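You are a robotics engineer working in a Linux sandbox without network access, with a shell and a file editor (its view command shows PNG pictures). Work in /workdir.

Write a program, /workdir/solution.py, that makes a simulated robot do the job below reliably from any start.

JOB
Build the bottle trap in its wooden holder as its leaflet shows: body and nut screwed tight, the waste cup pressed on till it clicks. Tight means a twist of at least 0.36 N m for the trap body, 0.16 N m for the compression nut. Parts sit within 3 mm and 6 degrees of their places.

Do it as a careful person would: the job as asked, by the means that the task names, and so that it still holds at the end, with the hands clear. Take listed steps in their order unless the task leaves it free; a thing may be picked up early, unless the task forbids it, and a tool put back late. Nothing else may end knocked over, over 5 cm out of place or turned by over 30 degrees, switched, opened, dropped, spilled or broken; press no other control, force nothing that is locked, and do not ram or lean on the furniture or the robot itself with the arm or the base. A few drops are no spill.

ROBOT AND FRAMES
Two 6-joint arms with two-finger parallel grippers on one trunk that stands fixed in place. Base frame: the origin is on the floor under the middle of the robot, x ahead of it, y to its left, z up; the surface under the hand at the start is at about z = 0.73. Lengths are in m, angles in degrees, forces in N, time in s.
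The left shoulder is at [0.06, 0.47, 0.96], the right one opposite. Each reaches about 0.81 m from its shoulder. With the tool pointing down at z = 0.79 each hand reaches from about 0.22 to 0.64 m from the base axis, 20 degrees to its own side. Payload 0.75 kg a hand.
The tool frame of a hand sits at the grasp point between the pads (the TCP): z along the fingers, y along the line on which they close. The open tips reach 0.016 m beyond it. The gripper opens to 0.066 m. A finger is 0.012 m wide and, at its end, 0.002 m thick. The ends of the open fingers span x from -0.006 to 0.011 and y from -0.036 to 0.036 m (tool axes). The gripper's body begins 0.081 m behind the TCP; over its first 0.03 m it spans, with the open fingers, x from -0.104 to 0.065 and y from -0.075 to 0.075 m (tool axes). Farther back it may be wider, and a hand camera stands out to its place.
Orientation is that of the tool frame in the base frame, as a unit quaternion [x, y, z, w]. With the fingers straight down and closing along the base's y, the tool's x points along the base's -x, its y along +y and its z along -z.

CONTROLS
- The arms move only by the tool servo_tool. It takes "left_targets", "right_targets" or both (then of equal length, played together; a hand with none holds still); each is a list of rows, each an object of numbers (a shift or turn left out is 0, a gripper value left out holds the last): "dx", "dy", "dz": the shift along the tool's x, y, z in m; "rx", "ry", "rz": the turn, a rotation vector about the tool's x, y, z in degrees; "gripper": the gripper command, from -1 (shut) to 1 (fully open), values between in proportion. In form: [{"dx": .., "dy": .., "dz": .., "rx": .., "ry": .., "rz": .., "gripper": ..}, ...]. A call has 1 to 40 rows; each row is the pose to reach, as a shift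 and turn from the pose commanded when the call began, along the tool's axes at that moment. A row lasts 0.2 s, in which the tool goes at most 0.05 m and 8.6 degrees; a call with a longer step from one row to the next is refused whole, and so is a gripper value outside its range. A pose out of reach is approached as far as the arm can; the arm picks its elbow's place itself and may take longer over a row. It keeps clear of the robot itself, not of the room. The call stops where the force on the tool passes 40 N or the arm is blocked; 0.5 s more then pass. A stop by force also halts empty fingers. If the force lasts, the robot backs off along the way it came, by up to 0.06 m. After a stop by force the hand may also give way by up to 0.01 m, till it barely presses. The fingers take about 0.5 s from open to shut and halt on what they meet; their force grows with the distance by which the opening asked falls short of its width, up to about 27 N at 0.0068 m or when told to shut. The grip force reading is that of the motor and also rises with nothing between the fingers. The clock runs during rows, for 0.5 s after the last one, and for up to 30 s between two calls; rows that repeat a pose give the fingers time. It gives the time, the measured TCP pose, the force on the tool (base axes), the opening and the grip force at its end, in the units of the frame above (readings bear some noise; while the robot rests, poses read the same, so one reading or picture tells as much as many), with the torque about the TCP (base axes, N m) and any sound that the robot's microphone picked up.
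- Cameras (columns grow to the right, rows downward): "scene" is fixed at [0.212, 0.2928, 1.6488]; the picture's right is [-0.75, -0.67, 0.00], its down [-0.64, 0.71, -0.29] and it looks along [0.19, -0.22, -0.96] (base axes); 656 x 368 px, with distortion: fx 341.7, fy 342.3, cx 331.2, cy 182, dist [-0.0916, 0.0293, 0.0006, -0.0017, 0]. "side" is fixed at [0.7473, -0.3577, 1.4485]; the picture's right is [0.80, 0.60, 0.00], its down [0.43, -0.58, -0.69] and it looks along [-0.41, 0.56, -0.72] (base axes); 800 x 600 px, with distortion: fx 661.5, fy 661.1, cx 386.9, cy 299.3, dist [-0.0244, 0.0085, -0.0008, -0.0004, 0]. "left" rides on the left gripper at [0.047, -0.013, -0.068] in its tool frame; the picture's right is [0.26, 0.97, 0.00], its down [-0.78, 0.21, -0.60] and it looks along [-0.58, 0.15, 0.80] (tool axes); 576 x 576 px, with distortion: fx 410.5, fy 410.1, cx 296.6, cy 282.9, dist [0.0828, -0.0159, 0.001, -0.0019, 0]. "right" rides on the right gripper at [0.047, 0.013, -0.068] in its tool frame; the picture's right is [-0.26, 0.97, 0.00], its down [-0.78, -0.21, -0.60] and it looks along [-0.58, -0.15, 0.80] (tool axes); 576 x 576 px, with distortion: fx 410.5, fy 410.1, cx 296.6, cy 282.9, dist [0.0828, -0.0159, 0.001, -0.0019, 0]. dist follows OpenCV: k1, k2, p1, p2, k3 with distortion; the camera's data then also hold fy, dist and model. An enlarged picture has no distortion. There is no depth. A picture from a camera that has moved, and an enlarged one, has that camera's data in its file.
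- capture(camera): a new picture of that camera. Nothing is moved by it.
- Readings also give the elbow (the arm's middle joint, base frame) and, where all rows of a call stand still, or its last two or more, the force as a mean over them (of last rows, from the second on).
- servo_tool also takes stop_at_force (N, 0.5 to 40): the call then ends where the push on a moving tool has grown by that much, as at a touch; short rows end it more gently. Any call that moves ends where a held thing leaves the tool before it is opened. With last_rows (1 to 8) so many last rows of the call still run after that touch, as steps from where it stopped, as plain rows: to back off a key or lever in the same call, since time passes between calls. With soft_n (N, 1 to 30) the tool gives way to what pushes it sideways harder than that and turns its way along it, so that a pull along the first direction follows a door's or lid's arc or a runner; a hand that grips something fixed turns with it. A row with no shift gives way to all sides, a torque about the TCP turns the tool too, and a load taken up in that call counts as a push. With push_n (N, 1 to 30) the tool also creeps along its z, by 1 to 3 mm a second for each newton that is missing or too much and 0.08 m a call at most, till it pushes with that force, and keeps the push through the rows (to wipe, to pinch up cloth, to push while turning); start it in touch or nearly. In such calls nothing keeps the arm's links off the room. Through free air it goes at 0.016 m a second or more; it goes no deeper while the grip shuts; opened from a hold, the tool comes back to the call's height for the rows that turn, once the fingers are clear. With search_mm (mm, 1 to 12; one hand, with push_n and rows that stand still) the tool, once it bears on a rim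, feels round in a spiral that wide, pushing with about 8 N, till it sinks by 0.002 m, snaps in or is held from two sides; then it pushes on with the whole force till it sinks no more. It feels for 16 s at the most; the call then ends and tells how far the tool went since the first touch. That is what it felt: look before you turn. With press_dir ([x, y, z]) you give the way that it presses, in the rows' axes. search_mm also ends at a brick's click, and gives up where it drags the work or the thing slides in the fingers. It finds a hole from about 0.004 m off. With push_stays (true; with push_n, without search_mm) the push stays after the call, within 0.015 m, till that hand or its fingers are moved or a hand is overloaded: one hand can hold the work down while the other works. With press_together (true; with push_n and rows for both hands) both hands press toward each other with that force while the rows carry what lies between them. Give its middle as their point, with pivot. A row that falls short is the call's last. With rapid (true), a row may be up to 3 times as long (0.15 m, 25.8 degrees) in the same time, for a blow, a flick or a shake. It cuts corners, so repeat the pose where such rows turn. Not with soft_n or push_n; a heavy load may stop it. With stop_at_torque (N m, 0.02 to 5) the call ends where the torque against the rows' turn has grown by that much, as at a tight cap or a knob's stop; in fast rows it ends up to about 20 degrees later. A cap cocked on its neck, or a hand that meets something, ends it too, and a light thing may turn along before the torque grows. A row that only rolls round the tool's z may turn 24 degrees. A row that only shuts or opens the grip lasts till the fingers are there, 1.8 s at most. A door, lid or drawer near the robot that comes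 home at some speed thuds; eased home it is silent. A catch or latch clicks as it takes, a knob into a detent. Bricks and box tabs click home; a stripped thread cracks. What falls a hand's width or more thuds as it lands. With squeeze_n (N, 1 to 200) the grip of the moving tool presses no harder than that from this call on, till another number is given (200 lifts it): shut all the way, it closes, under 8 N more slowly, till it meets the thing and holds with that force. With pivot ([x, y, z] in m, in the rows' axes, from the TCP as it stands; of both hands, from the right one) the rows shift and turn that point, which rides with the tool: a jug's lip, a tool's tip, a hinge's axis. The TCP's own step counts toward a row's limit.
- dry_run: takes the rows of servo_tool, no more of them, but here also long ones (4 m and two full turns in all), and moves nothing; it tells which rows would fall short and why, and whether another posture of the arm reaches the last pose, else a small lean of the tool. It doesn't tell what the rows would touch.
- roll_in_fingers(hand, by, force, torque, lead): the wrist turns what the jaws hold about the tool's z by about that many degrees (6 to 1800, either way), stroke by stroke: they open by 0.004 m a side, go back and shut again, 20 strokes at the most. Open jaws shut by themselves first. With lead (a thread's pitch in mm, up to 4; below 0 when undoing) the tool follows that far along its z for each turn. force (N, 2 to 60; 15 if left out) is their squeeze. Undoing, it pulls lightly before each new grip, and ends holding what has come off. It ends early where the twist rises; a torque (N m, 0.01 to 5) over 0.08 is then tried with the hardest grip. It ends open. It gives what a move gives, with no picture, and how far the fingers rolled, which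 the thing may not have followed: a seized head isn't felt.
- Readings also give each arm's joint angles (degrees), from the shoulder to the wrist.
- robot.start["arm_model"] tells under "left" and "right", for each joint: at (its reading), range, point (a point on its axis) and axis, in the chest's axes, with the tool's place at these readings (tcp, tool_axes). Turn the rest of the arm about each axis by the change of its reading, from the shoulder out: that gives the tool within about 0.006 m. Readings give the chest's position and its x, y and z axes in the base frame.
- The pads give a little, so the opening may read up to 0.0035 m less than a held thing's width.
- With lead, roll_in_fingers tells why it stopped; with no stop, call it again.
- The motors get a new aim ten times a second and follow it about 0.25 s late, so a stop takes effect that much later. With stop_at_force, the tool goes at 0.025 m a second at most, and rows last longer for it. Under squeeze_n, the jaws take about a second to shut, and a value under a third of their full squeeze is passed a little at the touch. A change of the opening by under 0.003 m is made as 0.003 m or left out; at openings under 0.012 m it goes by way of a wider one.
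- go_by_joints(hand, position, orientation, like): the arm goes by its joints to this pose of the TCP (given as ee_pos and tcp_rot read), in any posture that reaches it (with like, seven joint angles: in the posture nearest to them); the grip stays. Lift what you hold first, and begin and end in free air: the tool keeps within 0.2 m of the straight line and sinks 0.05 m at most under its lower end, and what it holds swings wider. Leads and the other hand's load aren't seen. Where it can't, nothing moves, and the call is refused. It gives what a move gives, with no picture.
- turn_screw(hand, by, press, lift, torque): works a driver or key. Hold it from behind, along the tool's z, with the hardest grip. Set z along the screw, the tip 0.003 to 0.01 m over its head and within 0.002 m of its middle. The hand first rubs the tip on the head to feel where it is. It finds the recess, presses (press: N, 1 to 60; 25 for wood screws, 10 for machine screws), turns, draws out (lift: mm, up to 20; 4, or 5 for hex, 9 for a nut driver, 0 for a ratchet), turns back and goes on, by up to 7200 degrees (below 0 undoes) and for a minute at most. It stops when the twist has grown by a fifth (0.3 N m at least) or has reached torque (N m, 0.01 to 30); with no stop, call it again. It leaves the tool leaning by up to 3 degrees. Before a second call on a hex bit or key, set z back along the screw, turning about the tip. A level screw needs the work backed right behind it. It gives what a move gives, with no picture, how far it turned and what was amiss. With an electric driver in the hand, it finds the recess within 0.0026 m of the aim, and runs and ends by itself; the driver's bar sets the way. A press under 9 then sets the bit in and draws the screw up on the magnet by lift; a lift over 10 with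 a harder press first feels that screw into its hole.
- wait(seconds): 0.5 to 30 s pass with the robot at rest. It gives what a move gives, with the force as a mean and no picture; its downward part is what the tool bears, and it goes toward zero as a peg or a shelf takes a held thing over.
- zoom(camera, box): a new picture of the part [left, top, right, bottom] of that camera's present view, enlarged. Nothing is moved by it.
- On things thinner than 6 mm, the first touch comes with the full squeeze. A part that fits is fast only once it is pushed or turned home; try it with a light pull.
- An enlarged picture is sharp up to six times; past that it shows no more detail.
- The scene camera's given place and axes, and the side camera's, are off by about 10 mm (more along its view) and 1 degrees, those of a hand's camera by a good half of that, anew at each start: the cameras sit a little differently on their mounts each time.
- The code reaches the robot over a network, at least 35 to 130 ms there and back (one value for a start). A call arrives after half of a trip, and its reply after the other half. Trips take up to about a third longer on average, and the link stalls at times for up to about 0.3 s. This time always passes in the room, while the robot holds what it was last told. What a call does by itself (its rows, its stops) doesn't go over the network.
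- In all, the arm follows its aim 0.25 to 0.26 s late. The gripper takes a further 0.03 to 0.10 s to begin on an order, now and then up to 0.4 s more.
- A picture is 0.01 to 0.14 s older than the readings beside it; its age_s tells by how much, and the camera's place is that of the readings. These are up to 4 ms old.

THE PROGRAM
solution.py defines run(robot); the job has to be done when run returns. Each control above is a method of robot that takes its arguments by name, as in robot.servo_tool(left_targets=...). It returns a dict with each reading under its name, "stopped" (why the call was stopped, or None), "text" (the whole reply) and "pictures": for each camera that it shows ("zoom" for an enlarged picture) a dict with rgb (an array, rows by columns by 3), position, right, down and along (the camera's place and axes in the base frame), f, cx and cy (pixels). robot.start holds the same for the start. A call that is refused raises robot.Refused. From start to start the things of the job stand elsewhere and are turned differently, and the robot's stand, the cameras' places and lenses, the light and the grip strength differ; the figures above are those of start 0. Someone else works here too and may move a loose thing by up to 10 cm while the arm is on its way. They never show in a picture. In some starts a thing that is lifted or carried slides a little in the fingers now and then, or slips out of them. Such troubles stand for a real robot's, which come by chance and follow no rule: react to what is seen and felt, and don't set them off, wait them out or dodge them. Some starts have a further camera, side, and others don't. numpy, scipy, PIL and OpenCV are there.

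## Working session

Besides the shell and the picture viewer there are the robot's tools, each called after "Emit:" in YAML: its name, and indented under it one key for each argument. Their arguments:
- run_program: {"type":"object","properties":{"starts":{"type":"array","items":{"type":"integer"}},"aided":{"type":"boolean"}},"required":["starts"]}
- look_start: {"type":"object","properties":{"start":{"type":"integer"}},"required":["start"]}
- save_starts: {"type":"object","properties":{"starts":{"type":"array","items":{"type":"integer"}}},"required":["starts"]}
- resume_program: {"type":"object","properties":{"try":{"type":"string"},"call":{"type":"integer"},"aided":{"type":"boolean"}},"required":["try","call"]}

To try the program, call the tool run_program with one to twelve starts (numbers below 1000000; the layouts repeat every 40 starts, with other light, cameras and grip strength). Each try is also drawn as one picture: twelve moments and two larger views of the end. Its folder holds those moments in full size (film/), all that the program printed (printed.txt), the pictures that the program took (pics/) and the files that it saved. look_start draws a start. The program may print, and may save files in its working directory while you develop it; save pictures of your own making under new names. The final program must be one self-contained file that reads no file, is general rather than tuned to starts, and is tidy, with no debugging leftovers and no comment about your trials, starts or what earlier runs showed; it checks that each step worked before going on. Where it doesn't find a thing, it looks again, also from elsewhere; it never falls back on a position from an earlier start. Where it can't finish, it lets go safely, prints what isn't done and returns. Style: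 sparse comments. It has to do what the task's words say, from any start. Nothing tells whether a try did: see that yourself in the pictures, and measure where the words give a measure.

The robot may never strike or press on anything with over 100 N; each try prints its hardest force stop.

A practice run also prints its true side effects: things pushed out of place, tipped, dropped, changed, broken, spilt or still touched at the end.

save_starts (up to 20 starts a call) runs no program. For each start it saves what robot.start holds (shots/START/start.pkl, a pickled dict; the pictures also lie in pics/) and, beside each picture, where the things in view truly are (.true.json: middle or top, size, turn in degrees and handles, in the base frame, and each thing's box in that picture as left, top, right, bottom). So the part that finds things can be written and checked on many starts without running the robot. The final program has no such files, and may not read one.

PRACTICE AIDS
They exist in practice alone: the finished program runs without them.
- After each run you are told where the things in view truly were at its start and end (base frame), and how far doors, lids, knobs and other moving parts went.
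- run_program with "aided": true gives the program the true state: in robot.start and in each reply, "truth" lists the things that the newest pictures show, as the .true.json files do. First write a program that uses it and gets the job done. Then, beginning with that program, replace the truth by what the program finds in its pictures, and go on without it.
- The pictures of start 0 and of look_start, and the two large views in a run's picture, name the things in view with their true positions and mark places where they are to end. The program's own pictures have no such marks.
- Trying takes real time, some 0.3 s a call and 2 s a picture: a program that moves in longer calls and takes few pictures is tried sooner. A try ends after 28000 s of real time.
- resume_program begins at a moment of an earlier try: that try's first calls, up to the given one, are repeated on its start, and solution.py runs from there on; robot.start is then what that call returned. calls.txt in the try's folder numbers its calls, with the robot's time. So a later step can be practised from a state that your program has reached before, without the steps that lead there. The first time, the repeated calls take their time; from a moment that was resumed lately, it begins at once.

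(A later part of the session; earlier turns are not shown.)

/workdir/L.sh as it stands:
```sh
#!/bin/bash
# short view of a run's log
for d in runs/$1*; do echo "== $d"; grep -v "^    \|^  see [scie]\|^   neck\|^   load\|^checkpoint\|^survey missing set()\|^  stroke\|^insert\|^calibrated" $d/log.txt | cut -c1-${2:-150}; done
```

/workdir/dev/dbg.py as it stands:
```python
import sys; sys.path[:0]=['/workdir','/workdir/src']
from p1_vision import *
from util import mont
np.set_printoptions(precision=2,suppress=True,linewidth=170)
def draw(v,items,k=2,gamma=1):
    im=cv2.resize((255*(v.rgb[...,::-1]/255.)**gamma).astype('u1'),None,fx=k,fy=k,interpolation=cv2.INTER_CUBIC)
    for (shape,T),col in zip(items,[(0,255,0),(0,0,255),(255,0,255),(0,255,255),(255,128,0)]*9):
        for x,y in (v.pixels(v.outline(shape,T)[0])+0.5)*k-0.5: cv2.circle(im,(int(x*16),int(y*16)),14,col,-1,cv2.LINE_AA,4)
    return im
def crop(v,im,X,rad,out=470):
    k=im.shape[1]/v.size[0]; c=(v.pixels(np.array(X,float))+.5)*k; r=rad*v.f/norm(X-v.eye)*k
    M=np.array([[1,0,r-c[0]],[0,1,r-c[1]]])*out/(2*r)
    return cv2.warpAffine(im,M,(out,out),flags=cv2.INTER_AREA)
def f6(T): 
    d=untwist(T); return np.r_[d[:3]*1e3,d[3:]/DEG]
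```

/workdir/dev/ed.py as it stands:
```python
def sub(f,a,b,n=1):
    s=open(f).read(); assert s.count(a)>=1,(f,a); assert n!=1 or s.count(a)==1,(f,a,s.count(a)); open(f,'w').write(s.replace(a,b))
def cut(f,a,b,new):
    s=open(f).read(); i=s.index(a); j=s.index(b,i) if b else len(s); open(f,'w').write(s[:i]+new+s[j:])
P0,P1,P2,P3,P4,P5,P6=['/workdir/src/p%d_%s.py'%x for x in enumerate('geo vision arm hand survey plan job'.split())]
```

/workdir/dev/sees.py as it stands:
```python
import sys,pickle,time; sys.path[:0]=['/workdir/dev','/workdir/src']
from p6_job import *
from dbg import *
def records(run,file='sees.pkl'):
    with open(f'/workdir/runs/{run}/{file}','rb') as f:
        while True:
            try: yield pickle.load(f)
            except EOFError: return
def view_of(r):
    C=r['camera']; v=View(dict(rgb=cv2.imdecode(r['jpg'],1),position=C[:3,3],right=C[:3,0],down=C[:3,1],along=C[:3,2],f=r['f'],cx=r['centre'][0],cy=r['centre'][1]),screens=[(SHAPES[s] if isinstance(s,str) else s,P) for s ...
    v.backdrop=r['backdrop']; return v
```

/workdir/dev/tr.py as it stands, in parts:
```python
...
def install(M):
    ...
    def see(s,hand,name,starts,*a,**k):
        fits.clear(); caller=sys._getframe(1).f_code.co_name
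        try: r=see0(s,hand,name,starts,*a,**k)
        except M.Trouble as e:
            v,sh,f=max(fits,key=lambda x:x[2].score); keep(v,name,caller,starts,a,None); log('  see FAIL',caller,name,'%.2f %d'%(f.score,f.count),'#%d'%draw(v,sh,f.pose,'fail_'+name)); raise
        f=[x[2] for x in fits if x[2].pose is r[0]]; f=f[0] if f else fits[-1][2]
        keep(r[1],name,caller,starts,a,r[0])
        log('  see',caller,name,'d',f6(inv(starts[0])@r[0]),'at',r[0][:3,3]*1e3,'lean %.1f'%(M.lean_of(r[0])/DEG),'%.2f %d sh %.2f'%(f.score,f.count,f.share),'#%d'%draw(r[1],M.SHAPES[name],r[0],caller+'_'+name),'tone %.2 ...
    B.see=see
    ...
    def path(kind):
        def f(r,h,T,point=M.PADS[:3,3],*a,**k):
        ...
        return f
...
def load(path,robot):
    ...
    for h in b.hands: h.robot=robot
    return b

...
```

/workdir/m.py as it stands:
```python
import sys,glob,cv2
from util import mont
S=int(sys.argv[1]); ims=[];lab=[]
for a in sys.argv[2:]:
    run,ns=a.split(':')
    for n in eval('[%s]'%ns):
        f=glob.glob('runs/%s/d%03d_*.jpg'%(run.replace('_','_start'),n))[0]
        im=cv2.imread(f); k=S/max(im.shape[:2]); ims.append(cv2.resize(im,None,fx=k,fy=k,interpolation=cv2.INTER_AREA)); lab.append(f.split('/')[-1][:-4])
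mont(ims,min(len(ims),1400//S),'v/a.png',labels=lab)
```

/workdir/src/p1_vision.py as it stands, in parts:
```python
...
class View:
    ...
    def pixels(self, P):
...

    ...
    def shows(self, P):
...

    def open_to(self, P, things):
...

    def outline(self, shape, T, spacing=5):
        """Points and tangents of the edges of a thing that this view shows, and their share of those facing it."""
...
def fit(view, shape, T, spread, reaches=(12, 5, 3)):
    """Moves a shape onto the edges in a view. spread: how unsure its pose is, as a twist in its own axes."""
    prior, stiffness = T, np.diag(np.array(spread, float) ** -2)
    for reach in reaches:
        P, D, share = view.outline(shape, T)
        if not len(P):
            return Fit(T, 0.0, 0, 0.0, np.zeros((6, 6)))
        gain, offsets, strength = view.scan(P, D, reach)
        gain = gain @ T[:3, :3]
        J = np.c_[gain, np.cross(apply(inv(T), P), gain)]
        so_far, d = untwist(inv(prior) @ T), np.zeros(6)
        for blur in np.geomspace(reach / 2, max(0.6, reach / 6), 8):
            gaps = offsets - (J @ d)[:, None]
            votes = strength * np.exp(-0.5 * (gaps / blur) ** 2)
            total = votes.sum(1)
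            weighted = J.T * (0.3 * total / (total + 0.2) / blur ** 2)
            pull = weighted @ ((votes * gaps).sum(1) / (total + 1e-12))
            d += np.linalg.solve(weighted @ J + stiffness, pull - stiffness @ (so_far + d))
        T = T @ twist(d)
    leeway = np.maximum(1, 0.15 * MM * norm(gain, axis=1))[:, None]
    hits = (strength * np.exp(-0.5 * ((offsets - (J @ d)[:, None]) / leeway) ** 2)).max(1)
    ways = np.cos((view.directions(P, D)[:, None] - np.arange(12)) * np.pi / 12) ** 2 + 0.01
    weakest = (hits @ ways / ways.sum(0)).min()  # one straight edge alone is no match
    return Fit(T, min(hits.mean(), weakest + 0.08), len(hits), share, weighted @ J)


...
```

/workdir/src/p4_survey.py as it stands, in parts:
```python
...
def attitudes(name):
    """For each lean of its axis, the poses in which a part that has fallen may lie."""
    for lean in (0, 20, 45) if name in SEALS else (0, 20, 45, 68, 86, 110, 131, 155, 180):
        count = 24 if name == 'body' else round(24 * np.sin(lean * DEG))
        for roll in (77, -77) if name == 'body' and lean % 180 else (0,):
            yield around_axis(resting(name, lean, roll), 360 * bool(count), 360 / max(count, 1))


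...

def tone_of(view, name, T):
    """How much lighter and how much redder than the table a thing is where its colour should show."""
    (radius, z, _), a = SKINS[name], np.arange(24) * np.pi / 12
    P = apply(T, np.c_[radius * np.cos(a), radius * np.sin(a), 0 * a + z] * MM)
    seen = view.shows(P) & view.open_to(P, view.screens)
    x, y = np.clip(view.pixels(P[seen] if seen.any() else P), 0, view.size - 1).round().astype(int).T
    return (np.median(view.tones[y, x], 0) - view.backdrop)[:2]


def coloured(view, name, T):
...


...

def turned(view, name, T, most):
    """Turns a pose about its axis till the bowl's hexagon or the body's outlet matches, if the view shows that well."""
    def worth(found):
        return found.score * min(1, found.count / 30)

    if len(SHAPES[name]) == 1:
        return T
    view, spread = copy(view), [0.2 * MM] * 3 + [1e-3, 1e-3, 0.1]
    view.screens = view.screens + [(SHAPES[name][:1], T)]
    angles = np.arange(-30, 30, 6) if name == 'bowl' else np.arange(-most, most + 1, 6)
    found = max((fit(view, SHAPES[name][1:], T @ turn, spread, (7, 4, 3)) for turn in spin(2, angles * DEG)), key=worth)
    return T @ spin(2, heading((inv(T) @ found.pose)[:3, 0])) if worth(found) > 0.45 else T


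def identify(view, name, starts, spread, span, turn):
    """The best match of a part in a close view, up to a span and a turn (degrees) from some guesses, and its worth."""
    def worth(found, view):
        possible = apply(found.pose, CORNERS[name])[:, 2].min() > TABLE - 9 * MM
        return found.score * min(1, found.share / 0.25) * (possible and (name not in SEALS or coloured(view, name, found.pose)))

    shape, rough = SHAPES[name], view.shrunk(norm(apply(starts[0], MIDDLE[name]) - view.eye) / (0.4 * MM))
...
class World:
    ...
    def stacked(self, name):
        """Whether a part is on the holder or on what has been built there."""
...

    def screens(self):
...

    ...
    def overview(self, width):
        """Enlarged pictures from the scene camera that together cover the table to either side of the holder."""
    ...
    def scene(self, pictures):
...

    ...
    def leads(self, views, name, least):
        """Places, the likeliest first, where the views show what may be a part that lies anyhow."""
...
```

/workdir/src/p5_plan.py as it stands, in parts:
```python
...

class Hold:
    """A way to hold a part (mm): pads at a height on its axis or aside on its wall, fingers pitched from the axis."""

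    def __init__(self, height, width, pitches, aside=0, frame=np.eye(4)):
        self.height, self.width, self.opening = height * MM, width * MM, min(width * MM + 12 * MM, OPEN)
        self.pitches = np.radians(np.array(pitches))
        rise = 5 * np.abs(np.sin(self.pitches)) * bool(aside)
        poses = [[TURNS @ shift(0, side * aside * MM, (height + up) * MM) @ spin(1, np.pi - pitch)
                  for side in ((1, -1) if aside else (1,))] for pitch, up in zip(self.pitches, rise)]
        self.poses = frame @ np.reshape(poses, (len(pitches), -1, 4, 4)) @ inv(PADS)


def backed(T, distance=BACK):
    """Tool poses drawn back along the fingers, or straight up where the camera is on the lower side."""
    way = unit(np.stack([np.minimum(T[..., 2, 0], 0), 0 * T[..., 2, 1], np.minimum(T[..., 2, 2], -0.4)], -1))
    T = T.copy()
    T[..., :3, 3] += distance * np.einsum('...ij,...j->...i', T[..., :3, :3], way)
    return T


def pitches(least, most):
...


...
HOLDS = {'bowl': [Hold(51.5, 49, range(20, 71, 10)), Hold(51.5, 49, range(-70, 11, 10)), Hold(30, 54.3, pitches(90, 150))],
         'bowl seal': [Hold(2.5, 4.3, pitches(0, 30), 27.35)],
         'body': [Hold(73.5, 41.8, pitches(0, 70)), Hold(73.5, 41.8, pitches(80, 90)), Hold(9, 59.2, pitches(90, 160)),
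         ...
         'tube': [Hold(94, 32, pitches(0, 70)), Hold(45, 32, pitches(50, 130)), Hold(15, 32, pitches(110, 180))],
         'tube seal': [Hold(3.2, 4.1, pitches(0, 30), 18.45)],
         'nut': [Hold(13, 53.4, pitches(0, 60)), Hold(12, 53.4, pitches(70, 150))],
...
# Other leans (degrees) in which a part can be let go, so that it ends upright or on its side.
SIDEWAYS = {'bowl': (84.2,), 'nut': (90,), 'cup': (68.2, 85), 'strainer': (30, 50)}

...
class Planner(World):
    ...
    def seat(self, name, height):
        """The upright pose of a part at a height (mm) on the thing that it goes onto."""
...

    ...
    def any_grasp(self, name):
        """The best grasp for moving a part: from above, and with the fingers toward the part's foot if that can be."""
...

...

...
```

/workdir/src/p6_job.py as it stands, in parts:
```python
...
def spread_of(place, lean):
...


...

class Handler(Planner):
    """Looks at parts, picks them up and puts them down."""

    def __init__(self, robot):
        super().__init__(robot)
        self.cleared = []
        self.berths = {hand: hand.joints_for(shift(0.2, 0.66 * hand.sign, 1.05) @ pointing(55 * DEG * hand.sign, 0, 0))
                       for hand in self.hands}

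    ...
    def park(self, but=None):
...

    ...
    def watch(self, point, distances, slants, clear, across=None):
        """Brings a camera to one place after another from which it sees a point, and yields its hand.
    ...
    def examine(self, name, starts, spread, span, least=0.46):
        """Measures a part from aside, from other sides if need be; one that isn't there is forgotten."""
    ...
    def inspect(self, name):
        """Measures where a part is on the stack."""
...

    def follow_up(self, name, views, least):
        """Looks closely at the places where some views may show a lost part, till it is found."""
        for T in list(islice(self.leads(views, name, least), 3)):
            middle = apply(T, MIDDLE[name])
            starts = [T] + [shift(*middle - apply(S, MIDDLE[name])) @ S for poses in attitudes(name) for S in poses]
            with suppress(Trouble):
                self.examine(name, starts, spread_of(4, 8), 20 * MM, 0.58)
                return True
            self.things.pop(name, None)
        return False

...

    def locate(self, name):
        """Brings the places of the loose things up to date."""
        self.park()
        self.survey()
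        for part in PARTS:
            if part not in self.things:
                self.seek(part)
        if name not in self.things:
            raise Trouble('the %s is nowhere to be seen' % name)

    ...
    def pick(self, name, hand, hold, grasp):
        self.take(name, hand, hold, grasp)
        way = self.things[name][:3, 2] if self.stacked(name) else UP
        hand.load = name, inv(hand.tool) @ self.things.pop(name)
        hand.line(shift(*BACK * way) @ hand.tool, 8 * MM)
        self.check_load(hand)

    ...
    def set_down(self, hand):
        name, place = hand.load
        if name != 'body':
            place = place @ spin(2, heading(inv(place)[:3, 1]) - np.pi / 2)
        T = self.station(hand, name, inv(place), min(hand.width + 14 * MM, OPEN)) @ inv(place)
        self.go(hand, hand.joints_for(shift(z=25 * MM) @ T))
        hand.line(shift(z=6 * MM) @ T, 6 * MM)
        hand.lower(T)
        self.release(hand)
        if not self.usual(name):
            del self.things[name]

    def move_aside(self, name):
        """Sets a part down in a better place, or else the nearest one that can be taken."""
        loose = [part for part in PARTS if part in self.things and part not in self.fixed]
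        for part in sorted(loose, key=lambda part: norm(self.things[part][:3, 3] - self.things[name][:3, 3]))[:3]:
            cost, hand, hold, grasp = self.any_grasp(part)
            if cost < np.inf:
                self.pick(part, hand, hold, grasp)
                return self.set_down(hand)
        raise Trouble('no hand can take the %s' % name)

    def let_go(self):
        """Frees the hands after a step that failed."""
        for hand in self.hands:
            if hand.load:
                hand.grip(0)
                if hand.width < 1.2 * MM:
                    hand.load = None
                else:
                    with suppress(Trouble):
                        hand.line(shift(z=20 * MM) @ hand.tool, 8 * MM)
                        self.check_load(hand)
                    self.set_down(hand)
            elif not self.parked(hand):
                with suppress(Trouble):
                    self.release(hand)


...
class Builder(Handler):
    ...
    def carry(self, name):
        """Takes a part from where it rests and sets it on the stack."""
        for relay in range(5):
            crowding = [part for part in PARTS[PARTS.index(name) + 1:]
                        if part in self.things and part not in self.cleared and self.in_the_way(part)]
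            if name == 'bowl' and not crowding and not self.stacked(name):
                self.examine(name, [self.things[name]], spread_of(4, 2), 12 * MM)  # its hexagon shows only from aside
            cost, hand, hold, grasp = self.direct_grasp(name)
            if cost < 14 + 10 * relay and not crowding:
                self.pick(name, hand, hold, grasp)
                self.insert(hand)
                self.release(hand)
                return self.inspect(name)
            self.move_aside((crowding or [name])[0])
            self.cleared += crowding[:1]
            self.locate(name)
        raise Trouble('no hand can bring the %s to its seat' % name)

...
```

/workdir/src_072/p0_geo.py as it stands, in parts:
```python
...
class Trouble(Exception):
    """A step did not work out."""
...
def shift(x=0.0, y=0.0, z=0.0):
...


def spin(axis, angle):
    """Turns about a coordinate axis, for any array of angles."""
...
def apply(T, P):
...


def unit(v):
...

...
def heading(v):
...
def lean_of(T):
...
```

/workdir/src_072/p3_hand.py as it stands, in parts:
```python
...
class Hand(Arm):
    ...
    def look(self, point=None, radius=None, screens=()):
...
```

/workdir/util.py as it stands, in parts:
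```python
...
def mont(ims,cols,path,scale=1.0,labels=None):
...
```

```bash
cd /workdir; ./L.sh 075_start41 150 | grep -v "^survey missing" | head -70; ./L.sh 075_start45 150 | grep -v "^survey missing"
```

```text
== runs/075_start41
take bowl right w 49 lean 30 [-36.8  57.7  52.2   7.6  41.1 -13.3] t=208 c=97
DROP bowl aside 20
   TRUE trap bowl [0.476, -0.044, 0.784] yaw 40.0 tilt 0 [0.754, 0.814]
   !! fit_part: scripted drop
let go [None, 'bowl']
seek bowl t=243 c=131
  sought bowl True t=253 c=147
take bowl right w 49 lean 20 [-45.5  45.   69.1  -1.7  46.4   6.1] t=253 c=147
  inspect bowl [8.5 1.2 0. ] t=305 c=184
take bowl seal right w 4 lean 0 [-61.1  50.7  67.8   0.6  61.7  38.4] t=314 c=198
DROP bowl seal aside 20
   TRUE bowl seal [0.5, -0.048, 0.784] yaw -50.0 tilt 67 [0.751, 0.817]
   !! fit_part: scripted drop
let go [None, 'bowl seal']
seek bowl seal t=354 c=233
  see FAIL examine bowl seal 0.40 270 #14
  see FAIL examine bowl seal 0.35 115 #15
  see FAIL examine bowl seal 0.31 99 #16
  see FAIL examine bowl seal 0.78 38 #17
  see FAIL examine bowl seal 0.82 42 #18
  see FAIL examine bowl seal 0.67 72 #19
   !! inspect: the bowl seal is not where it should be
  sought bowl seal True t=453 c=284
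take strainer left w 14 lean 0 [ 50.2  40.6  86.5   3.   50.5 -21.1] t=453 c=284
set down strainer t=473 c=298
take strainer left w 14 lean 0 [ 47.   36.2  95.4   3.   45.8 -24.1] t=496 c=323
set down strainer t=517 c=338
take strainer left w 14 lean 0 [ 46.9  36.   95.8   3.4  45.5 -25. ] t=538 c=362
set down strainer t=561 c=378
take strainer left w 14 lean 0 [ 47.   36.   95.7   3.1  45.6 -24.6] t=580 c=401
set down strainer t=605 c=419
take strainer left w 14 lean 0 [ 47.   36.   95.8   3.1  45.4 -24.3] t=627 c=443
   !! fit_part: the left arm was stopped: stopped in row 7 (left hand): the held thing left the tool; the commanded pose is now the measured one
let go ['strainer', None]
seek strainer t=656 c=472
  sought strainer True t=666 c=488
take strainer left w 14 lean 0 [ 47.1  36.3  95.1   3.2  46.1 -24.4] t=666 c=488
set down strainer t=686 c=504
take strainer left w 14 lean 0 [ 46.9  36.   95.7   3.2  45.4 -24.3] t=709 c=528
set down strainer t=730 c=542
take strainer left w 14 lean 0 [ 47.   36.1  95.7   3.   45.6 -24.2] t=749 c=563
set down strainer t=770 c=578
take strainer left w 14 lean 0 [ 47.   36.1  95.5   3.3  45.8 -24.9] t=791 c=601
set down strainer t=810 c=615
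take strainer left w 14 lean 0 [ 47.   35.9  95.9   3.2  45.3 -24.7] t=833 c=639
set down strainer t=855 c=654
   !! fit_part: no hand can bring the bowl seal to its seat
let go [None, None]
take strainer left w 14 lean 0 [ 47.1  36.   95.7   2.8  45.4 -24.1] t=878 c=691
set down strainer t=899 c=705
take strainer left w 14 lean 0 [ 47.   36.   95.9   3.2  45.4 -24.4] t=920 c=729
set down strainer t=942 c=744
take strainer left w 14 lean 0 [ 46.9  36.1  95.7   3.3  45.7 -24.7] t=962 c=767
set down strainer t=984 c=783
take strainer left w 14 lean 0 [ 47.   36.1  95.6   3.2  45.7 -24.2] t=1006 c=807
set down strainer t=1026 c=822
take strainer left w 14 lean 0 [ 47.   36.1  95.7   3.1  45.5 -24.4] t=1046 c=844
set down strainer t=1067 c=858
   !! fit_part: no hand can bring the bowl seal to its seat
let go [None, None]
take strainer left w 14 lean 0 [ 47.   36.   95.8   3.1  45.5 -24.3] t=1088 c=894
set down strainer t=1111 c=910
take strainer left w 14 lean 0 [ 47.   36.1  95.7   3.1  45.4 -24.4] t=1131 c=932
set down strainer t=1149 c=945
take strainer left w 14 lean 0 [ 46.9  36.1  95.6   3.4  45.7 -25. ] t=1167 c=966
set down strainer t=1188 c=980
take strainer left w 14 lean 0 [ 47.   36.   95.8   3.3  45.5 -24.8] t=1208 c=1003
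set down strainer t=1228 c=1017
take strainer left w 14 lean 0 [ 47.   36.   95.7   3.2  45.6 -24.4] t=1249 c=1041
== runs/075_start45
take bowl left w 49 lean 20 [ 47.4  35.1  93.6 -24.1  45.1  79.1] t=222 c=100
DROP bowl aside 23
   TRUE trap bowl [0.345, -0.033, 0.758] yaw -128.0 tilt 84 [0.714, 0.801]
   !! fit_part: scripted drop
let go ['bowl', None]
seek bowl t=262 c=135
  sought bowl True t=275 c=151
take bowl left w 49 lean 16 [  62.2   44.1   80.2   -2.1   40.5 -145.5] t=280 c=154
  inspect bowl [8.6 0.6 0. ] t=346 c=189
take bowl seal left w 4 lean 0 [ 54.7  36.7  96.    1.5  47.3 -46.6] t=354 c=203
DROP bowl seal aside 32
   TRUE bowl seal [0.453, 0.069, 0.775] yaw -17.0 tilt 66 [0.737, 0.814]
   !! fit_part: scripted drop
let go ['bowl seal', None]
seek bowl seal t=403 c=241
  see FAIL examine bowl seal 0.91 67 #15
  inspect bowl seal [44.6  4.9 25. ] t=432 c=262
  sought bowl seal True t=432 c=262
take bowl seal left w 4 lean 25 [ 53.8  47.1  68.6 -24.5  52.7 -23.8] t=432 c=262
  see FAIL spot bowl seal 0.70 47 #18
   !! take: the bowl seal is not where it was
let go [None, None]
  inspect bowl seal [42.   0.7 38. ] t=459 c=276
  see FAIL examine bowl seal 0.68 75 #20
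  see FAIL examine bowl seal 0.72 79 #21
  see FAIL examine bowl seal 0.83 65 #22
   !! inspect: the bowl seal is not where it should be
let go [None, None]
seek bowl seal t=532 c=320
  see FAIL examine bowl seal 0.79 30 #23
  see FAIL examine bowl seal 0.95 30 #24
  inspect bowl seal [41.   1.2 24.3] t=577 c=346
  sought bowl seal True t=577 c=346
  inspect bowl seal [38.6  1.1  0. ] t=615 c=366
   !! fit_part: the bowl seal is not home
let go [None, None]
  inspect bowl seal [41.8  0.4 34.5] t=624 c=372
  see FAIL examine bowl seal 0.72 100 #28
  see FAIL examine bowl seal 0.64 76 #29
  see FAIL examine bowl seal 0.64 70 #30
   !! inspect: the bowl seal is not where it should be
let go [None, None]
seek bowl seal t=694 c=415
  see FAIL examine bowl seal 0.68 69 #31
  see FAIL examine bowl seal 0.68 76 #32
  see FAIL examine bowl seal 0.70 89 #33
   !! inspect: the bowl seal is not where it should be
  see FAIL examine bowl seal 0.46 147 #34
  see FAIL examine bowl seal 0.98 11 #35
  see FAIL examine bowl seal 0.71 151 #36
  sought bowl seal False t=828 c=486
   !! fit_part: the bowl seal is nowhere to be seen
let go [None, None]
seek bowl seal t=838 c=503
  inspect bowl seal [39.5  1.7  0. ] t=851 c=519
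  sought bowl seal True t=851 c=519
  see FAIL examine bowl seal 0.66 98 #38
  inspect bowl seal [51.6  4.3  5.5] t=893 c=538
   !! fit_part: the bowl seal is not home
let go [None, None]
  see FAIL examine bowl seal 0.65 175 #40
  see FAIL examine bowl seal 0.57 112 #41
  see FAIL examine bowl seal 0.85 52 #42
   !! inspect: the bowl seal is not where it should be
let go [None, None]
seek bowl seal t=945 c=571
  inspect bowl seal [39.6  1.4  0. ] t=959 c=587
  sought bowl seal True t=959 c=587
  see FAIL examine bowl seal 0.67 76 #44
  inspect bowl seal [52.8  4.   5.6] t=1005 c=608
   !! fit_part: the bowl seal is not home
let go [None, None]
  see FAIL examine bowl seal 0.77 78 #46
  see FAIL examine bowl seal 0.67 83 #47
  see FAIL examine bowl seal 0.77 77 #48
   !! inspect: the bowl seal is not where it should be
let go [None, None]
```

```bash
cd /workdir; python m.py 340 075_41:14,17,18,19,20 075_45:15,16,19,20,22,25,26,27,37,39; grep -n "see .*bowl seal" runs/075_start41/log.txt | tail -3 | cut -c1-180; grep -B3 "held thing left" runs/0*/log.txt | grep -v "reply\|!!" | grep "grip 0\|insert\|set down\|load w" | cut -c1-120; grep "!! .*held thing" runs/0*/log.txt | cut -c1-130
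```

```text
70:  see FAIL examine bowl seal 0.82 42 #18
71:  see FAIL examine bowl seal 0.67 72 #19
73:  see examine bowl seal d [-1.4  1.6 -1.1  0.1 -0.9 -0. ] at [246.4  56.8 750.7] lean 44.2 0.62 229 sh 1.00 #20 tone -0.88 -0.45
runs/056_start7/log.txt-    grip 0.0 -> 3.3 30N
runs/060_start10/log.txt-    grip 0.0 -> 51.3 30N
runs/065_start14/log.txt-   load w 46.4 [40.9  0.1 47.3] yaw -12.1
runs/065_start14/log.txt-insert bowl t=252 c=109
runs/065_start15/log.txt-   load w 57.7 [19.7 -0.4 42.9] yaw -0.1
runs/065_start15/log.txt-set down cup t=293 c=138
runs/068_start16/log.txt-    grip 0.0 -> 39.3 28N
runs/069_start16/log.txt-    grip 0.0 -> 39.9 3N
runs/069_start16/log.txt-    grip 0.0 -> 39.9 3N
runs/072_start46/log.txt-    grip 0.0 -> 58.8 33N
runs/072_start46/log.txt-    grip 0.0 -> 38.4 33N
runs/075_start41/log.txt-    grip 0.0 -> 12.3 33N
runs/075_start41/log.txt-   load w 12.5 [ 4.6  0.  39.1] yaw 39.9
runs/075_start41/log.txt-set down strainer t=1996 c=1759
runs/056_start7/log.txt:   !! fit_part: the right arm was stopped: stopped in row 4 (right hand): the held thing left the tool; th
runs/060_start10/log.txt:   !! wind: the left arm was stopped: stopped in row 4 (left hand): the held thing left the tool; the com
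runs/065_start14/log.txt:   !! insert: the left arm was stopped: stopped in row 13 (left hand): the held thing left the tool; the 
runs/065_start15/log.txt:   !! set_down: the left arm was stopped: stopped in row 15 (left hand): the held thing left the tool; th
runs/072_start46/log.txt:   !! fit_part: the right arm was stopped: stopped in row 9 (right hand): the held thing left the tool; t
runs/072_start46/log.txt:   !! fit_part: the right arm was stopped: stopped in row 8 (right hand): the held thing left the tool; t
runs/075_start41/log.txt:   !! fit_part: the left arm was stopped: stopped in row 7 (left hand): the held thing left the tool; the
runs/075_start41/log.txt:   !! set_down: the left arm was stopped: stopped in row 6 (left hand): the held thing left the tool; the
```

View /workdir/v/a.png

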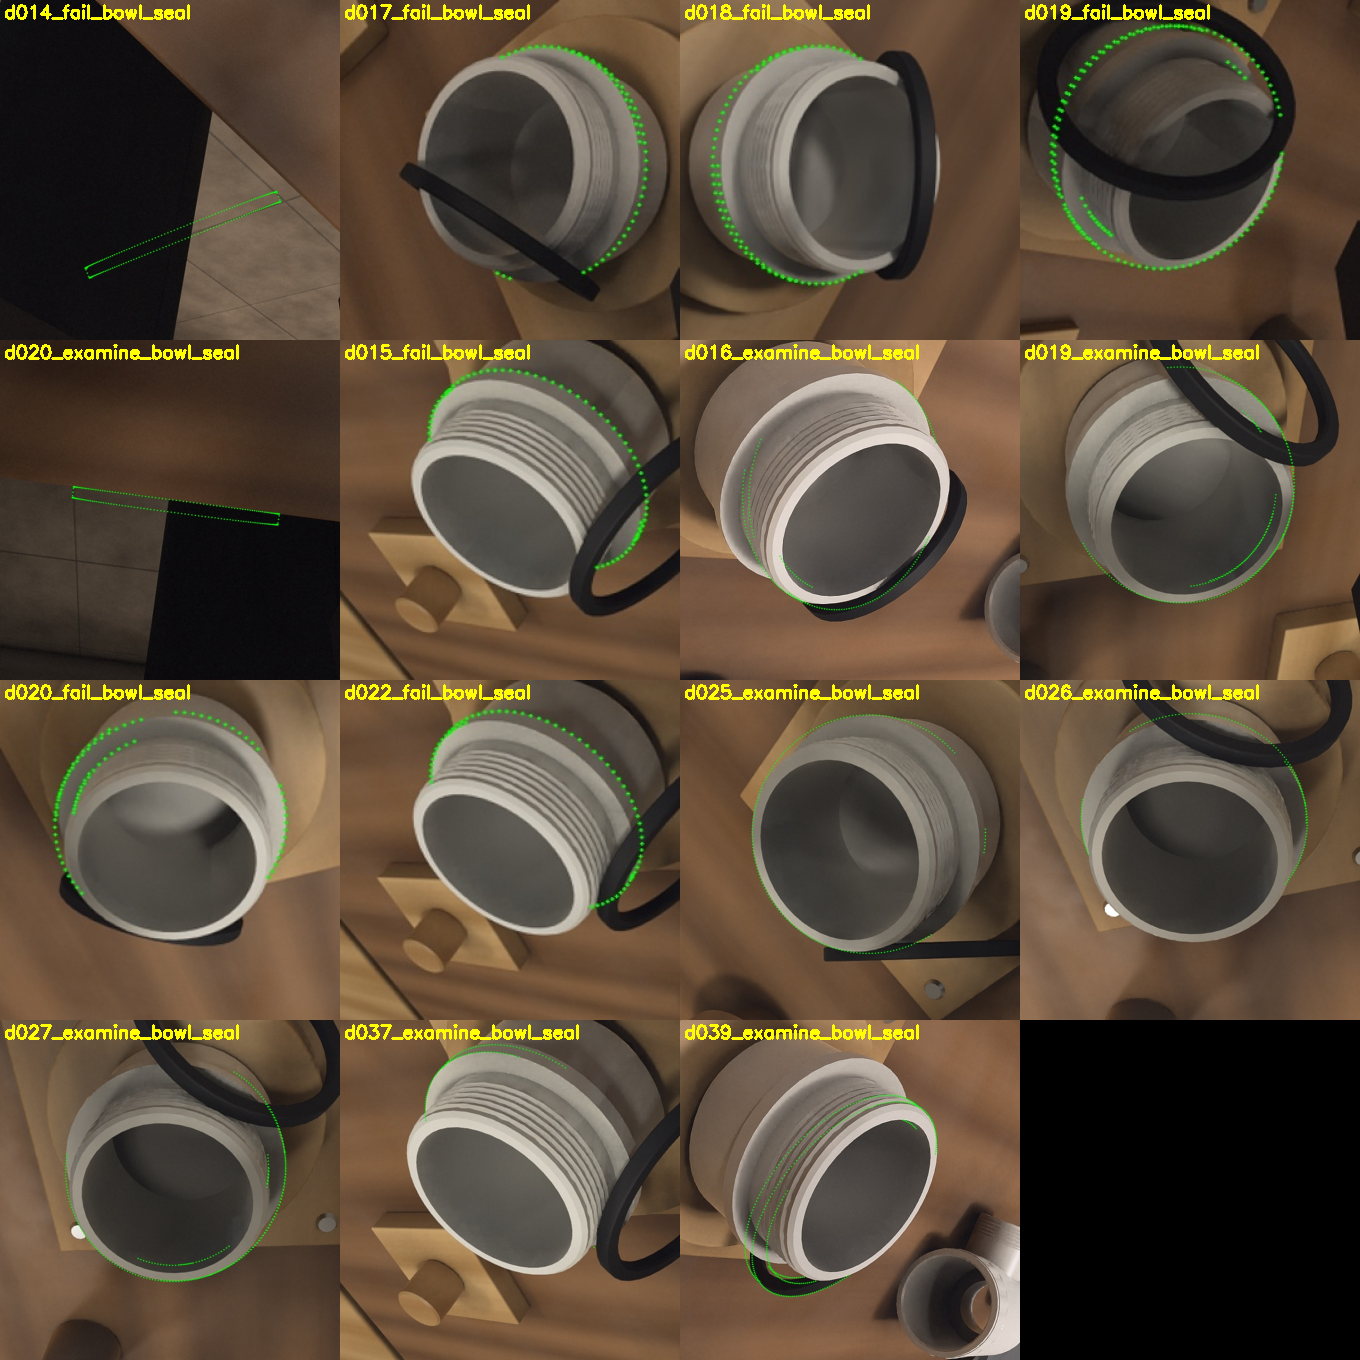

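```bash
cd /workdir; cat > t51.py <<'EOF'
import sys,glob,time; sys.path[:0]=['dev','src']
from sees import *
np.set_printoptions(precision=2,suppress=True,linewidth=190)
from collections import defaultdict
S=defaultdict(list)
for d in sorted(glob.glob('runs/06[5-9]*/sees.pkl')+glob.glob('runs/07*/sees.pkl')):
    run=d.split('/')[1]
    for r in records(run):
        if r['T'] is None or r['name'] not in SEALS: continue
        v=view_of(r); name=r['name']; T=r['T']
        (radius, z, rg), a = SKINS[name], np.arange(24) * np.pi / 12
        P = apply(T, np.c_[radius * np.cos(a), radius * np.sin(a), 0 * a + z] * MM)
        seen = v.shows(P) & v.open_to(P, v.screens); x,y=np.clip(v.pixels(P[seen]),0,v.size-1).round().astype(int).T
        t=(v.tones[y,x]-v.backdrop)[:,:2]; ok=((t>np.array(rg)[:,0])&(t<np.array(rg)[:,1])).all(1)
        sh=v.outline(SHAPES[name],T)[2]
        row=(seen.sum(),ok.sum(),ok.mean() if len(ok) else 0,np.median(t[:,0]) if len(t) else 0,np.percentile(t[:,0],80) if len(t) else 0,sh)
        bad=(run=='075_start45' and r['n']>14) or (run=='075_start41' and r['n']>13)
        if bad: print('FALSE',run,r['n'],np.array(row))
        else:
            S[name,r['caller']].append(row)
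            if row[1]<9 or row[2]<.7: print('low',run,r['n'],name,r['caller'],np.array(row))
for k,a in S.items(): a=np.array(a); print(k,len(a)); print(np.percentile(a,[0,3,50,97,100],axis=0).T)
EOF
python t51.py
```

```text
low 071_start14 9 bowl seal check_load [ 8.    8.    1.   -0.94 -0.68  0.34]
low 071_start14 10 bowl seal check_load [ 7.    7.    1.   -0.36 -0.22  0.31]
low 071_start14 11 bowl seal check_load [ 8.    8.    1.   -0.48 -0.27  0.34]
low 071_start14 13 bowl seal check_load [ 7.    7.    1.   -0.36 -0.22  0.31]
FALSE 075_start41 20 [24.   23.    0.96 -0.89 -0.14  1.  ]
FALSE 075_start45 16 [ 4.    3.    0.75 -0.85 -0.24  0.3 ]
FALSE 075_start45 17 [ 2.    2.    1.   -0.4  -0.39  0.26]
FALSE 075_start45 19 [ 7.    4.    0.57 -0.19  0.17  0.47]
FALSE 075_start45 25 [ 2.    1.    0.5  -0.11  0.13  0.26]
FALSE 075_start45 26 [0.   0.   0.   0.   0.   0.22]
FALSE 075_start45 27 [ 4.    2.    0.5  -0.15  0.11  0.43]
FALSE 075_start45 37 [ 3.    3.    1.   -0.61 -0.6   0.16]
FALSE 075_start45 39 [11.    7.    0.64 -0.58 -0.07  0.58]
FALSE 075_start45 43 [ 2.    2.    1.   -0.57 -0.56  0.21]
FALSE 075_start45 45 [13.    7.    0.54 -0.16  0.17  0.63]
('bowl seal', 'spot') 38
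[[12.   12.   18.   24.   24.  ]
 [12.   12.   18.   24.   24.  ]
 [ 1.    1.    1.    1.    1.  ]
 [-0.88 -0.81 -0.58 -0.45 -0.38]
 [-0.71 -0.57 -0.48 -0.32 -0.31]
 [ 0.45  0.54  0.74  1.    1.  ]]
('bowl seal', 'check_load') 90
[[ 7.    8.   13.   16.   16.  ]
 [ 7.    8.   13.   15.   16.  ]
 [ 0.81  0.92  1.    1.    1.  ]
 [-0.94 -0.87 -0.62 -0.35 -0.28]
 [-0.76 -0.7  -0.54 -0.22 -0.14]
 [ 0.31  0.34  0.52  0.62  0.63]]
('bowl seal', 'inspect') 3
[[14.   14.   14.   14.94 15.  ]
 [13.   13.   13.   13.94 14.  ]
 [ 0.87  0.87  0.93  1.    1.  ]
 [-0.78 -0.77 -0.68 -0.46 -0.44]
 [-0.73 -0.72 -0.61 -0.42 -0.41]
 [ 0.59  0.59  0.6   0.6   0.6 ]]
('tube seal', 'spot') 50
[[13.   13.47 19.   24.   24.  ]
 [13.   13.   19.   24.   24.  ]
 [ 0.93  0.94  1.    1.    1.  ]
 [-0.68 -0.63 -0.26  0.04  0.06]
 [-0.6  -0.5  -0.14  0.09  0.15]
 [ 0.52  0.52  0.79  1.    1.  ]]
('tube seal', 'check_load') 122
[[11.   11.   14.   16.   16.  ]
 [11.   11.   14.   15.   16.  ]
 [ 0.86  0.93  1.    1.    1.  ]
 [-0.72 -0.67 -0.24  0.11  0.17]
 [-0.58 -0.5  -0.15  0.21  0.27]
 [ 0.45  0.46  0.54  0.65  0.66]]
('tube seal', 'inspect') 13
[[14.   14.36 24.   24.   24.  ]
 [14.   14.   24.   24.   24.  ]
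 [ 0.93  0.93  1.    1.    1.  ]
 [-0.54 -0.54 -0.31  0.02  0.04]
 [-0.39 -0.36 -0.21  0.06  0.09]
 [ 0.51  0.55  0.83  0.87  0.87]]
('bowl seal', 'examine') 14
[[14.   14.   15.   21.27 24.  ]
 [13.   13.   14.   21.27 24.  ]
 [ 0.87  0.89  0.97  1.    1.  ]
 [-0.9  -0.87 -0.67 -0.46 -0.44]
 [-0.75 -0.74 -0.58 -0.43 -0.41]
 [ 0.52  0.52  0.59  0.86  1.  ]]
('tube seal', 'examine') 24
[[14.   14.   15.   24.   24.  ]
 [14.   14.   15.   24.   24.  ]
 [ 0.93  0.93  1.    1.    1.  ]
 [-0.68 -0.68 -0.31  0.06  0.07]
 [-0.52 -0.48 -0.18  0.08  0.09]
 [ 0.42  0.51  0.6   0.93  1.  ]]
```

```bash
cd /workdir; cat > e.py <<'EOF'
import sys,re; sys.path[:0]=['dev']
from ed import *
cut(P4,"def tone_of(","def turned(",'''def colour_votes(view, name, T):
    """At how many of the points where a thing's colour should show it does, and at how many it doesn't."""
    (radius, z, ranges), a = SKINS[name], np.arange(24) * np.pi / 12
    P = apply(T, np.c_[radius * np.cos(a), radius * np.sin(a), 0 * a + z] * MM)
    x, y = view.pixels(P[view.shows(P) & view.open_to(P, view.screens)]).round().astype(int).T
    tones, (low, high) = (view.tones[y, x] - view.backdrop)[:, :2], np.transpose(ranges)
    right = ((low < tones) & (tones < high)).all(1)
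    return right.sum(), (~right).sum()


def merit(view, name, found):
    """How well a match agrees with a view from above, in its edges and in its colour."""
    right, wrong = colour_votes(view, name, found.pose) if name in SKINS else (1, 0)
    return found.score * min(1, found.share / 0.7) * (1 if right > wrong else 0.65)


''')
sub(P4,"""        possible = apply(found.pose, CORNERS[name])[:, 2].min() > TABLE - 9 * MM
        return found.score * min(1, found.share / 0.25) * (possible and (name not in SEALS or coloured(view, name, found.pose)))
""","""        right, wrong = colour_votes(view, name, found.pose) if name in SEALS else (24, 0)
        above_table = apply(found.pose, CORNERS[name])[:, 2].min() > TABLE - 9 * MM
        return found.score * min(1, found.share / 0.25) * (above_table and right > 4 + 2 * wrong)
""")
sub(P1,"(hits @ ways / ways.sum(0)).min()","(hits @ ways / np.maximum(ways.sum(0), 0.15 * len(hits))).min()")
sub(P4,"for lean in (0, 20, 45) if name in SEALS else (0, 20, 45, 68, 86, 110, 131, 155, 180):","for lean in (0, 20, 45, 68, 86, 110, 131, 155, 180)[:4 if name in SEALS else None]:")
sub('dev/tr.py',"'tone %.2f %.2f'%tuple(M.tone_of(r[1],name,r[0]))","'col %d/%d'%M.colour_votes(r[1],name,r[0])")
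EOF
python e.py; cat > t52.py <<'EOF'
import sys,glob,time; sys.path[:0]=['dev','src']
from sees import *
import tr
ims=[];labs=[]
for run,ns in (('075_start41',(17,18,19,20)),('075_start45',(15,16,19,20,25,26,37,39))):
    b=tr.load('runs/%s/bowl.pkl'%run,None)
    for r in records(run):
        if r['n'] not in ns: continue
        v=view_of(r); name=r['name']; t=time.time()
        old=identify(v,name,r['starts'],r['args'][0],r['args'][1],6)[1]
        starts=[shift(*b.seat(name,z)[:3,3]-apply(S,MIDDLE[name]))@S for z in (50,) for poses in attitudes(name) for S in poses]
        T,w=identify(v,name,starts,spread_of(6,10),45*MM,6)
        print(run,r['n'],'old %.2f new %.2f'%(old,w),'lean %.0f'%(lean_of(T)/DEG),(apply(T,MIDDLE[name])*1e3).round(1),len(starts),'%.1f s'%(time.time()-t))
        im=v.rgb[...,::-1].copy()
        for x,y in v.pixels(v.outline(SHAPES[name],T)[0]): cv2.circle(im,(int(x*16),int(y*16)),20,(0,255,0),-1,cv2.LINE_AA,4)
        ims.append(im); labs.append('%d %.2f'%(r['n'],w))
mont(ims,4,'v/a.png',0.55,labs)
EOF
python t52.py
```

```text
075_start41 17 old 0.00 new 0.00 lean 22 [472.3 -79.2 778.8] 48 2.4 s
075_start41 18 old 0.00 new 0.49 lean 79 [474.8 -71.5 777.9] 48 2.4 s
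075_start41 19 old 0.00 new 0.81 lean 68 [482.2 -67.  784. ] 48 2.3 s
075_start41 20 old 0.39 new 0.00 lean 0 [468.  -77.5 788.5] 48 0.9 s
075_start45 15 old 0.00 new 0.00 lean 1 [415.3  16.8 779.3] 48 2.3 s
075_start45 16 old 0.00 new 0.00 lean 42 [414.5  16.7 786.9] 48 2.4 s
075_start45 19 old 0.00 new 0.00 lean 44 [414.9  16.6 779.8] 48 2.4 s
075_start45 20 old 0.00 new 0.00 lean 28 [415.2  18.2 781.4] 48 2.4 s
075_start45 25 old 0.00 new 0.41 lean 71 [421.3  16.5 777. ] 48 2.4 s
075_start45 26 old 0.00 new 0.52 lean 64 [433.7  51.  771.2] 48 2.4 s
075_start45 37 old 0.00 new 0.45 lean 72 [430.8  48.8 767.9] 48 2.3 s
075_start45 39 old 0.00 new 0.00 lean 18 [418.6  21.3 784.2] 48 2.4 s
```

View /workdir/v/a.png

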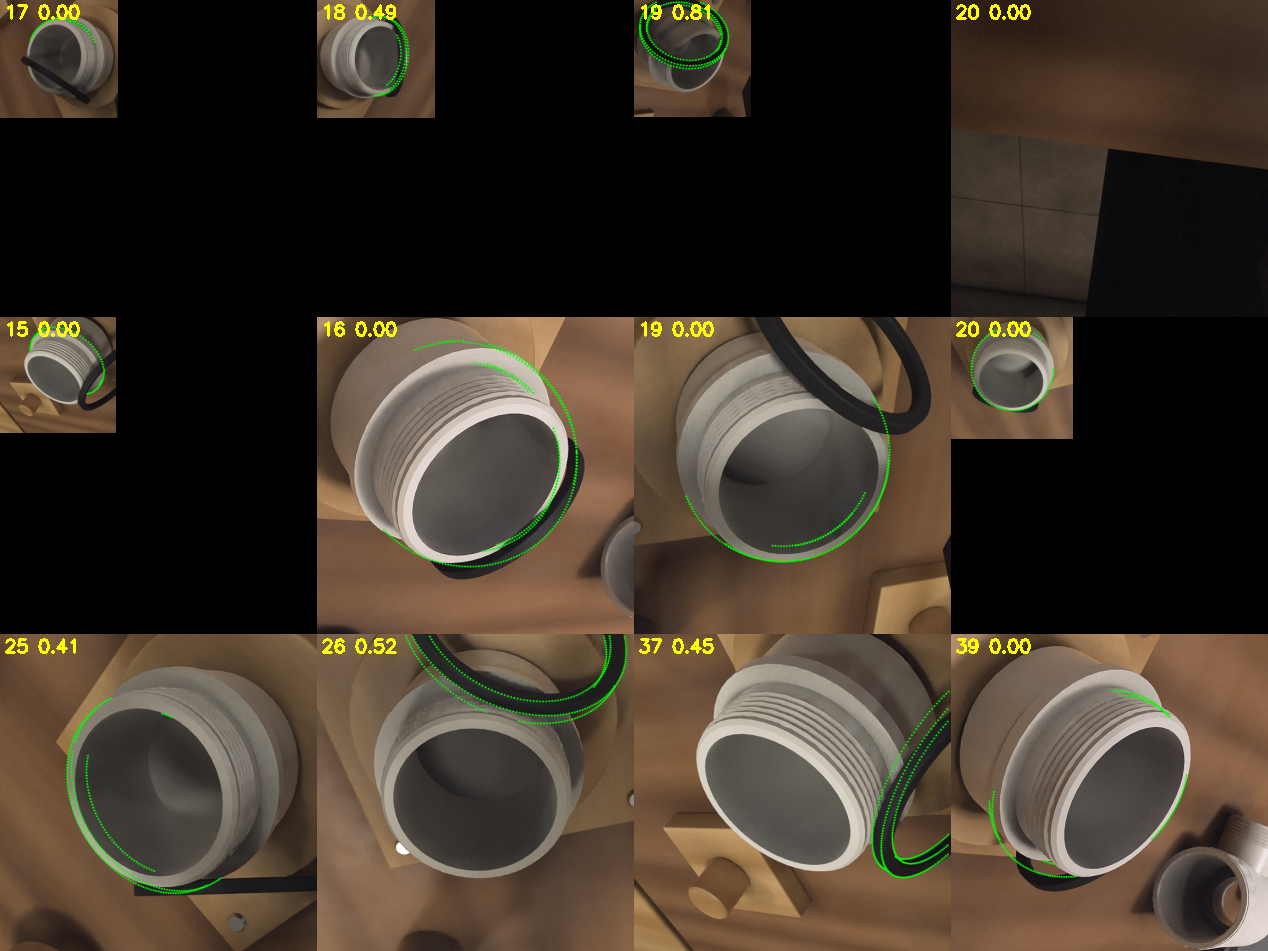

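```bash
cd /workdir; cat > e.py <<'EOF'
import sys,re; sys.path[:0]=['dev']
from ed import *
cut(P5,"class Hold:","def backed(",'''class Hold:
    """A way to hold a part (mm): pads at a height on its axis, or aside on its wall, and fingers pitched from the axis.

    flat: the wall is pinched by its faces, with the fingers pitched from the radius."""

    def __init__(self, height, width, pitches, aside=0, flat=False, frame=np.eye(4)):
        self.height, self.width, self.opening = height * MM, width * MM, min(width * MM + 12 * MM, OPEN)
        self.pitches = np.radians(np.array(pitches))
        rise = 5 * np.abs(np.sin(self.pitches)) * (aside and not flat)
        poses = [[TURNS @ shift(0, side * aside * MM, (height + up) * MM) @ spin(0, -side * flat * np.pi / 2)
                  @ spin(1, np.pi - pitch) for side in ((1, -1) if aside else (1,))]
                 for pitch, up in zip(self.pitches, rise)]
        self.poses = frame @ np.reshape(poses, (len(pitches), -1, 4, 4)) @ inv(PADS)


''')
sub(P5,"[Hold(2.5, 4.3, pitches(0, 30), 27.35)]","[Hold(2.5, 4.3, pitches(0, 30), 27.35), Hold(2, 4, pitches(0, 60), 25, flat=True)]")
sub(P5,"[Hold(3.2, 4.1, pitches(0, 30), 18.45)]","[Hold(3.2, 4.1, pitches(0, 30), 18.45), Hold(3, 6, pitches(0, 60), 16.5, flat=True)]")
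sub(P5,"SIDEWAYS = {'bowl': (84.2,), 'nut': (90,), 'cup': (68.2, 85), 'strainer': (30, 50)}","SIDEWAYS = {'bowl': (84.2,), 'bowl seal': (35, 50), 'tube seal': (35, 50), 'nut': (90,), 'cup': (68.2, 85),\n            'strainer': (30, 50)}")
sub(P6,"""            place = place @ spin(2, heading(inv(place)[:3, 1]) - np.pi / 2)
""","""            across = place[1 if abs(place[1, 2]) < 0.7 else 0, :3]
            place = place @ spin(2, heading(across) - np.pi / 2)
""")
sub(P6,"""        way = self.things[name][:3, 2] if self.stacked(name) else UP
""","""        way = self.things[name][:3, 2] if self.stacked(name) and lean_of(self.things[name]) < 40 * DEG else UP
""")
cut(P6,"    def follow_up(","    def locate(",'''    def make_out(self, name, starts):
        """Whether a lost part turns out to be near one of many guesses."""
        with suppress(Trouble):
            self.examine(name, starts, spread_of(4, 8), 20 * MM, 0.58)
            return True
        self.things.pop(name, None)
        return False

    def follow_up(self, name, views, least):
        """Looks closely at the places where some views may show a lost part, till it is found."""
        return any(self.make_out(name, [T] + lying_anyhow(name, apply(T, MIDDLE[name])))
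                   for T in list(islice(self.leads(views, name, least), 3)))

    def seek(self, name):
        """Looks for a lost part: on the table, on the stack, and then with the hands' cameras all over."""
        self.park()
        if self.follow_up(name, self.scene(self.overview(0.46)), 0.36):
            return
        if SEATS[name].on in self.fixed:
            self.things[name] = self.seat(name, SEATS[name].rest)
            with suppress(Trouble):
                return self.inspect(name)
            top = apply(self.seat(name, SEATS[name].mouth - 10), MIDDLE[name] * UP)
            if self.make_out(name, lying_anyhow(name, top, (0, 20 * MM, 40 * MM))):
                return
        for aside, x in product((0, 0.17, -0.17, 0.34, -0.34), (0.36, 0.58)):
            with suppress(Trouble):
                point = np.array([x, self.things['holder'][1, 3] + aside, TABLE])
                for hand in islice(self.watch(point, (0.3, 0.36), (0, 35), 70 * MM), 1):
                    if self.follow_up(name, [hand.look(screens=self.screens())], 0.42):
                        return

''')
sub(P6,"class Handler(Planner):",'''def lying_anyhow(name, middle, offsets=(0,)):
    """Guesses for a part in any attitude at a point, or off it to the side toward which it leans."""
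    return [shift(*middle + offset * unit(T[:3, 2] * [1, 1, 0]) - apply(T, MIDDLE[name])) @ T
            for offset in offsets for poses in attitudes(name) for T in poses]


class Handler(Planner):''')
cut(P6,"    def move_aside(","    def let_go(",'''    def move_aside(self, name):
        """Sets a part down in a better place, or else one that stands close to it."""
        def distance(part):
            return norm(apply(self.things[part], MIDDLE[part]) - apply(self.things[name], MIDDLE[name]))

        others = [part for part in PARTS if part in self.things and part not in self.fixed + self.cleared + [name]]
        for part in [name] + sorted((part for part in others if distance(part) < 0.13), key=distance):
            cost, hand, hold, grasp = self.any_grasp(part)
            if cost < np.inf:
                self.pick(part, hand, hold, grasp)
                self.set_down(hand)
                return self.cleared.append(part)
        del self.things[name]
        raise Trouble('no hand can take the %s' % name)

''')
sub(P6,"""            self.cleared += crowding[:1]
""","")
EOF
python e.py; sed -i 's/starts=\[shift.*/starts=lying_anyhow(name,apply(b.seat(name,50),MIDDLE[name]*UP),(0,.02,.04))/; s/spread_of(6,10),45\*MM/spread_of(4,8),20*MM/' t52.py; python t52.py
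```

```text
075_start41 17 old 0.00 new 0.62 lean 66 [482.7 -66.5 784.5] 144 2.8 s
075_start41 18 old 0.00 new 0.83 lean 67 [483.2 -66.6 784.1] 144 2.8 s
075_start41 19 old 0.00 new 0.81 lean 68 [482.2 -67.  784. ] 144 2.8 s
075_start41 20 old 0.39 new 0.00 lean 0 [468.  -77.5 790.5] 144 1.1 s
075_start45 15 old 0.00 new 0.60 lean 69 [426.4  50.6 778.9] 144 2.6 s
075_start45 16 old 0.00 new 0.53 lean 69 [431.   45.8 775.4] 144 2.8 s
075_start45 19 old 0.00 new 0.70 lean 66 [430.2  49.6 780.4] 144 2.8 s
075_start45 20 old 0.00 new 0.00 lean 42 [413.   10.3 793.8] 144 2.7 s
075_start45 25 old 0.00 new 0.38 lean 72 [420.5  17.  778.2] 144 2.7 s
075_start45 26 old 0.00 new 0.78 lean 68 [434.   50.2 768.3] 144 2.7 s
075_start45 37 old 0.00 new 0.00 lean 73 [428.5  -6.8 770.9] 144 2.6 s
075_start45 39 old 0.00 new 0.00 lean 8 [414.3  18.8 783.7] 144 2.6 s
```

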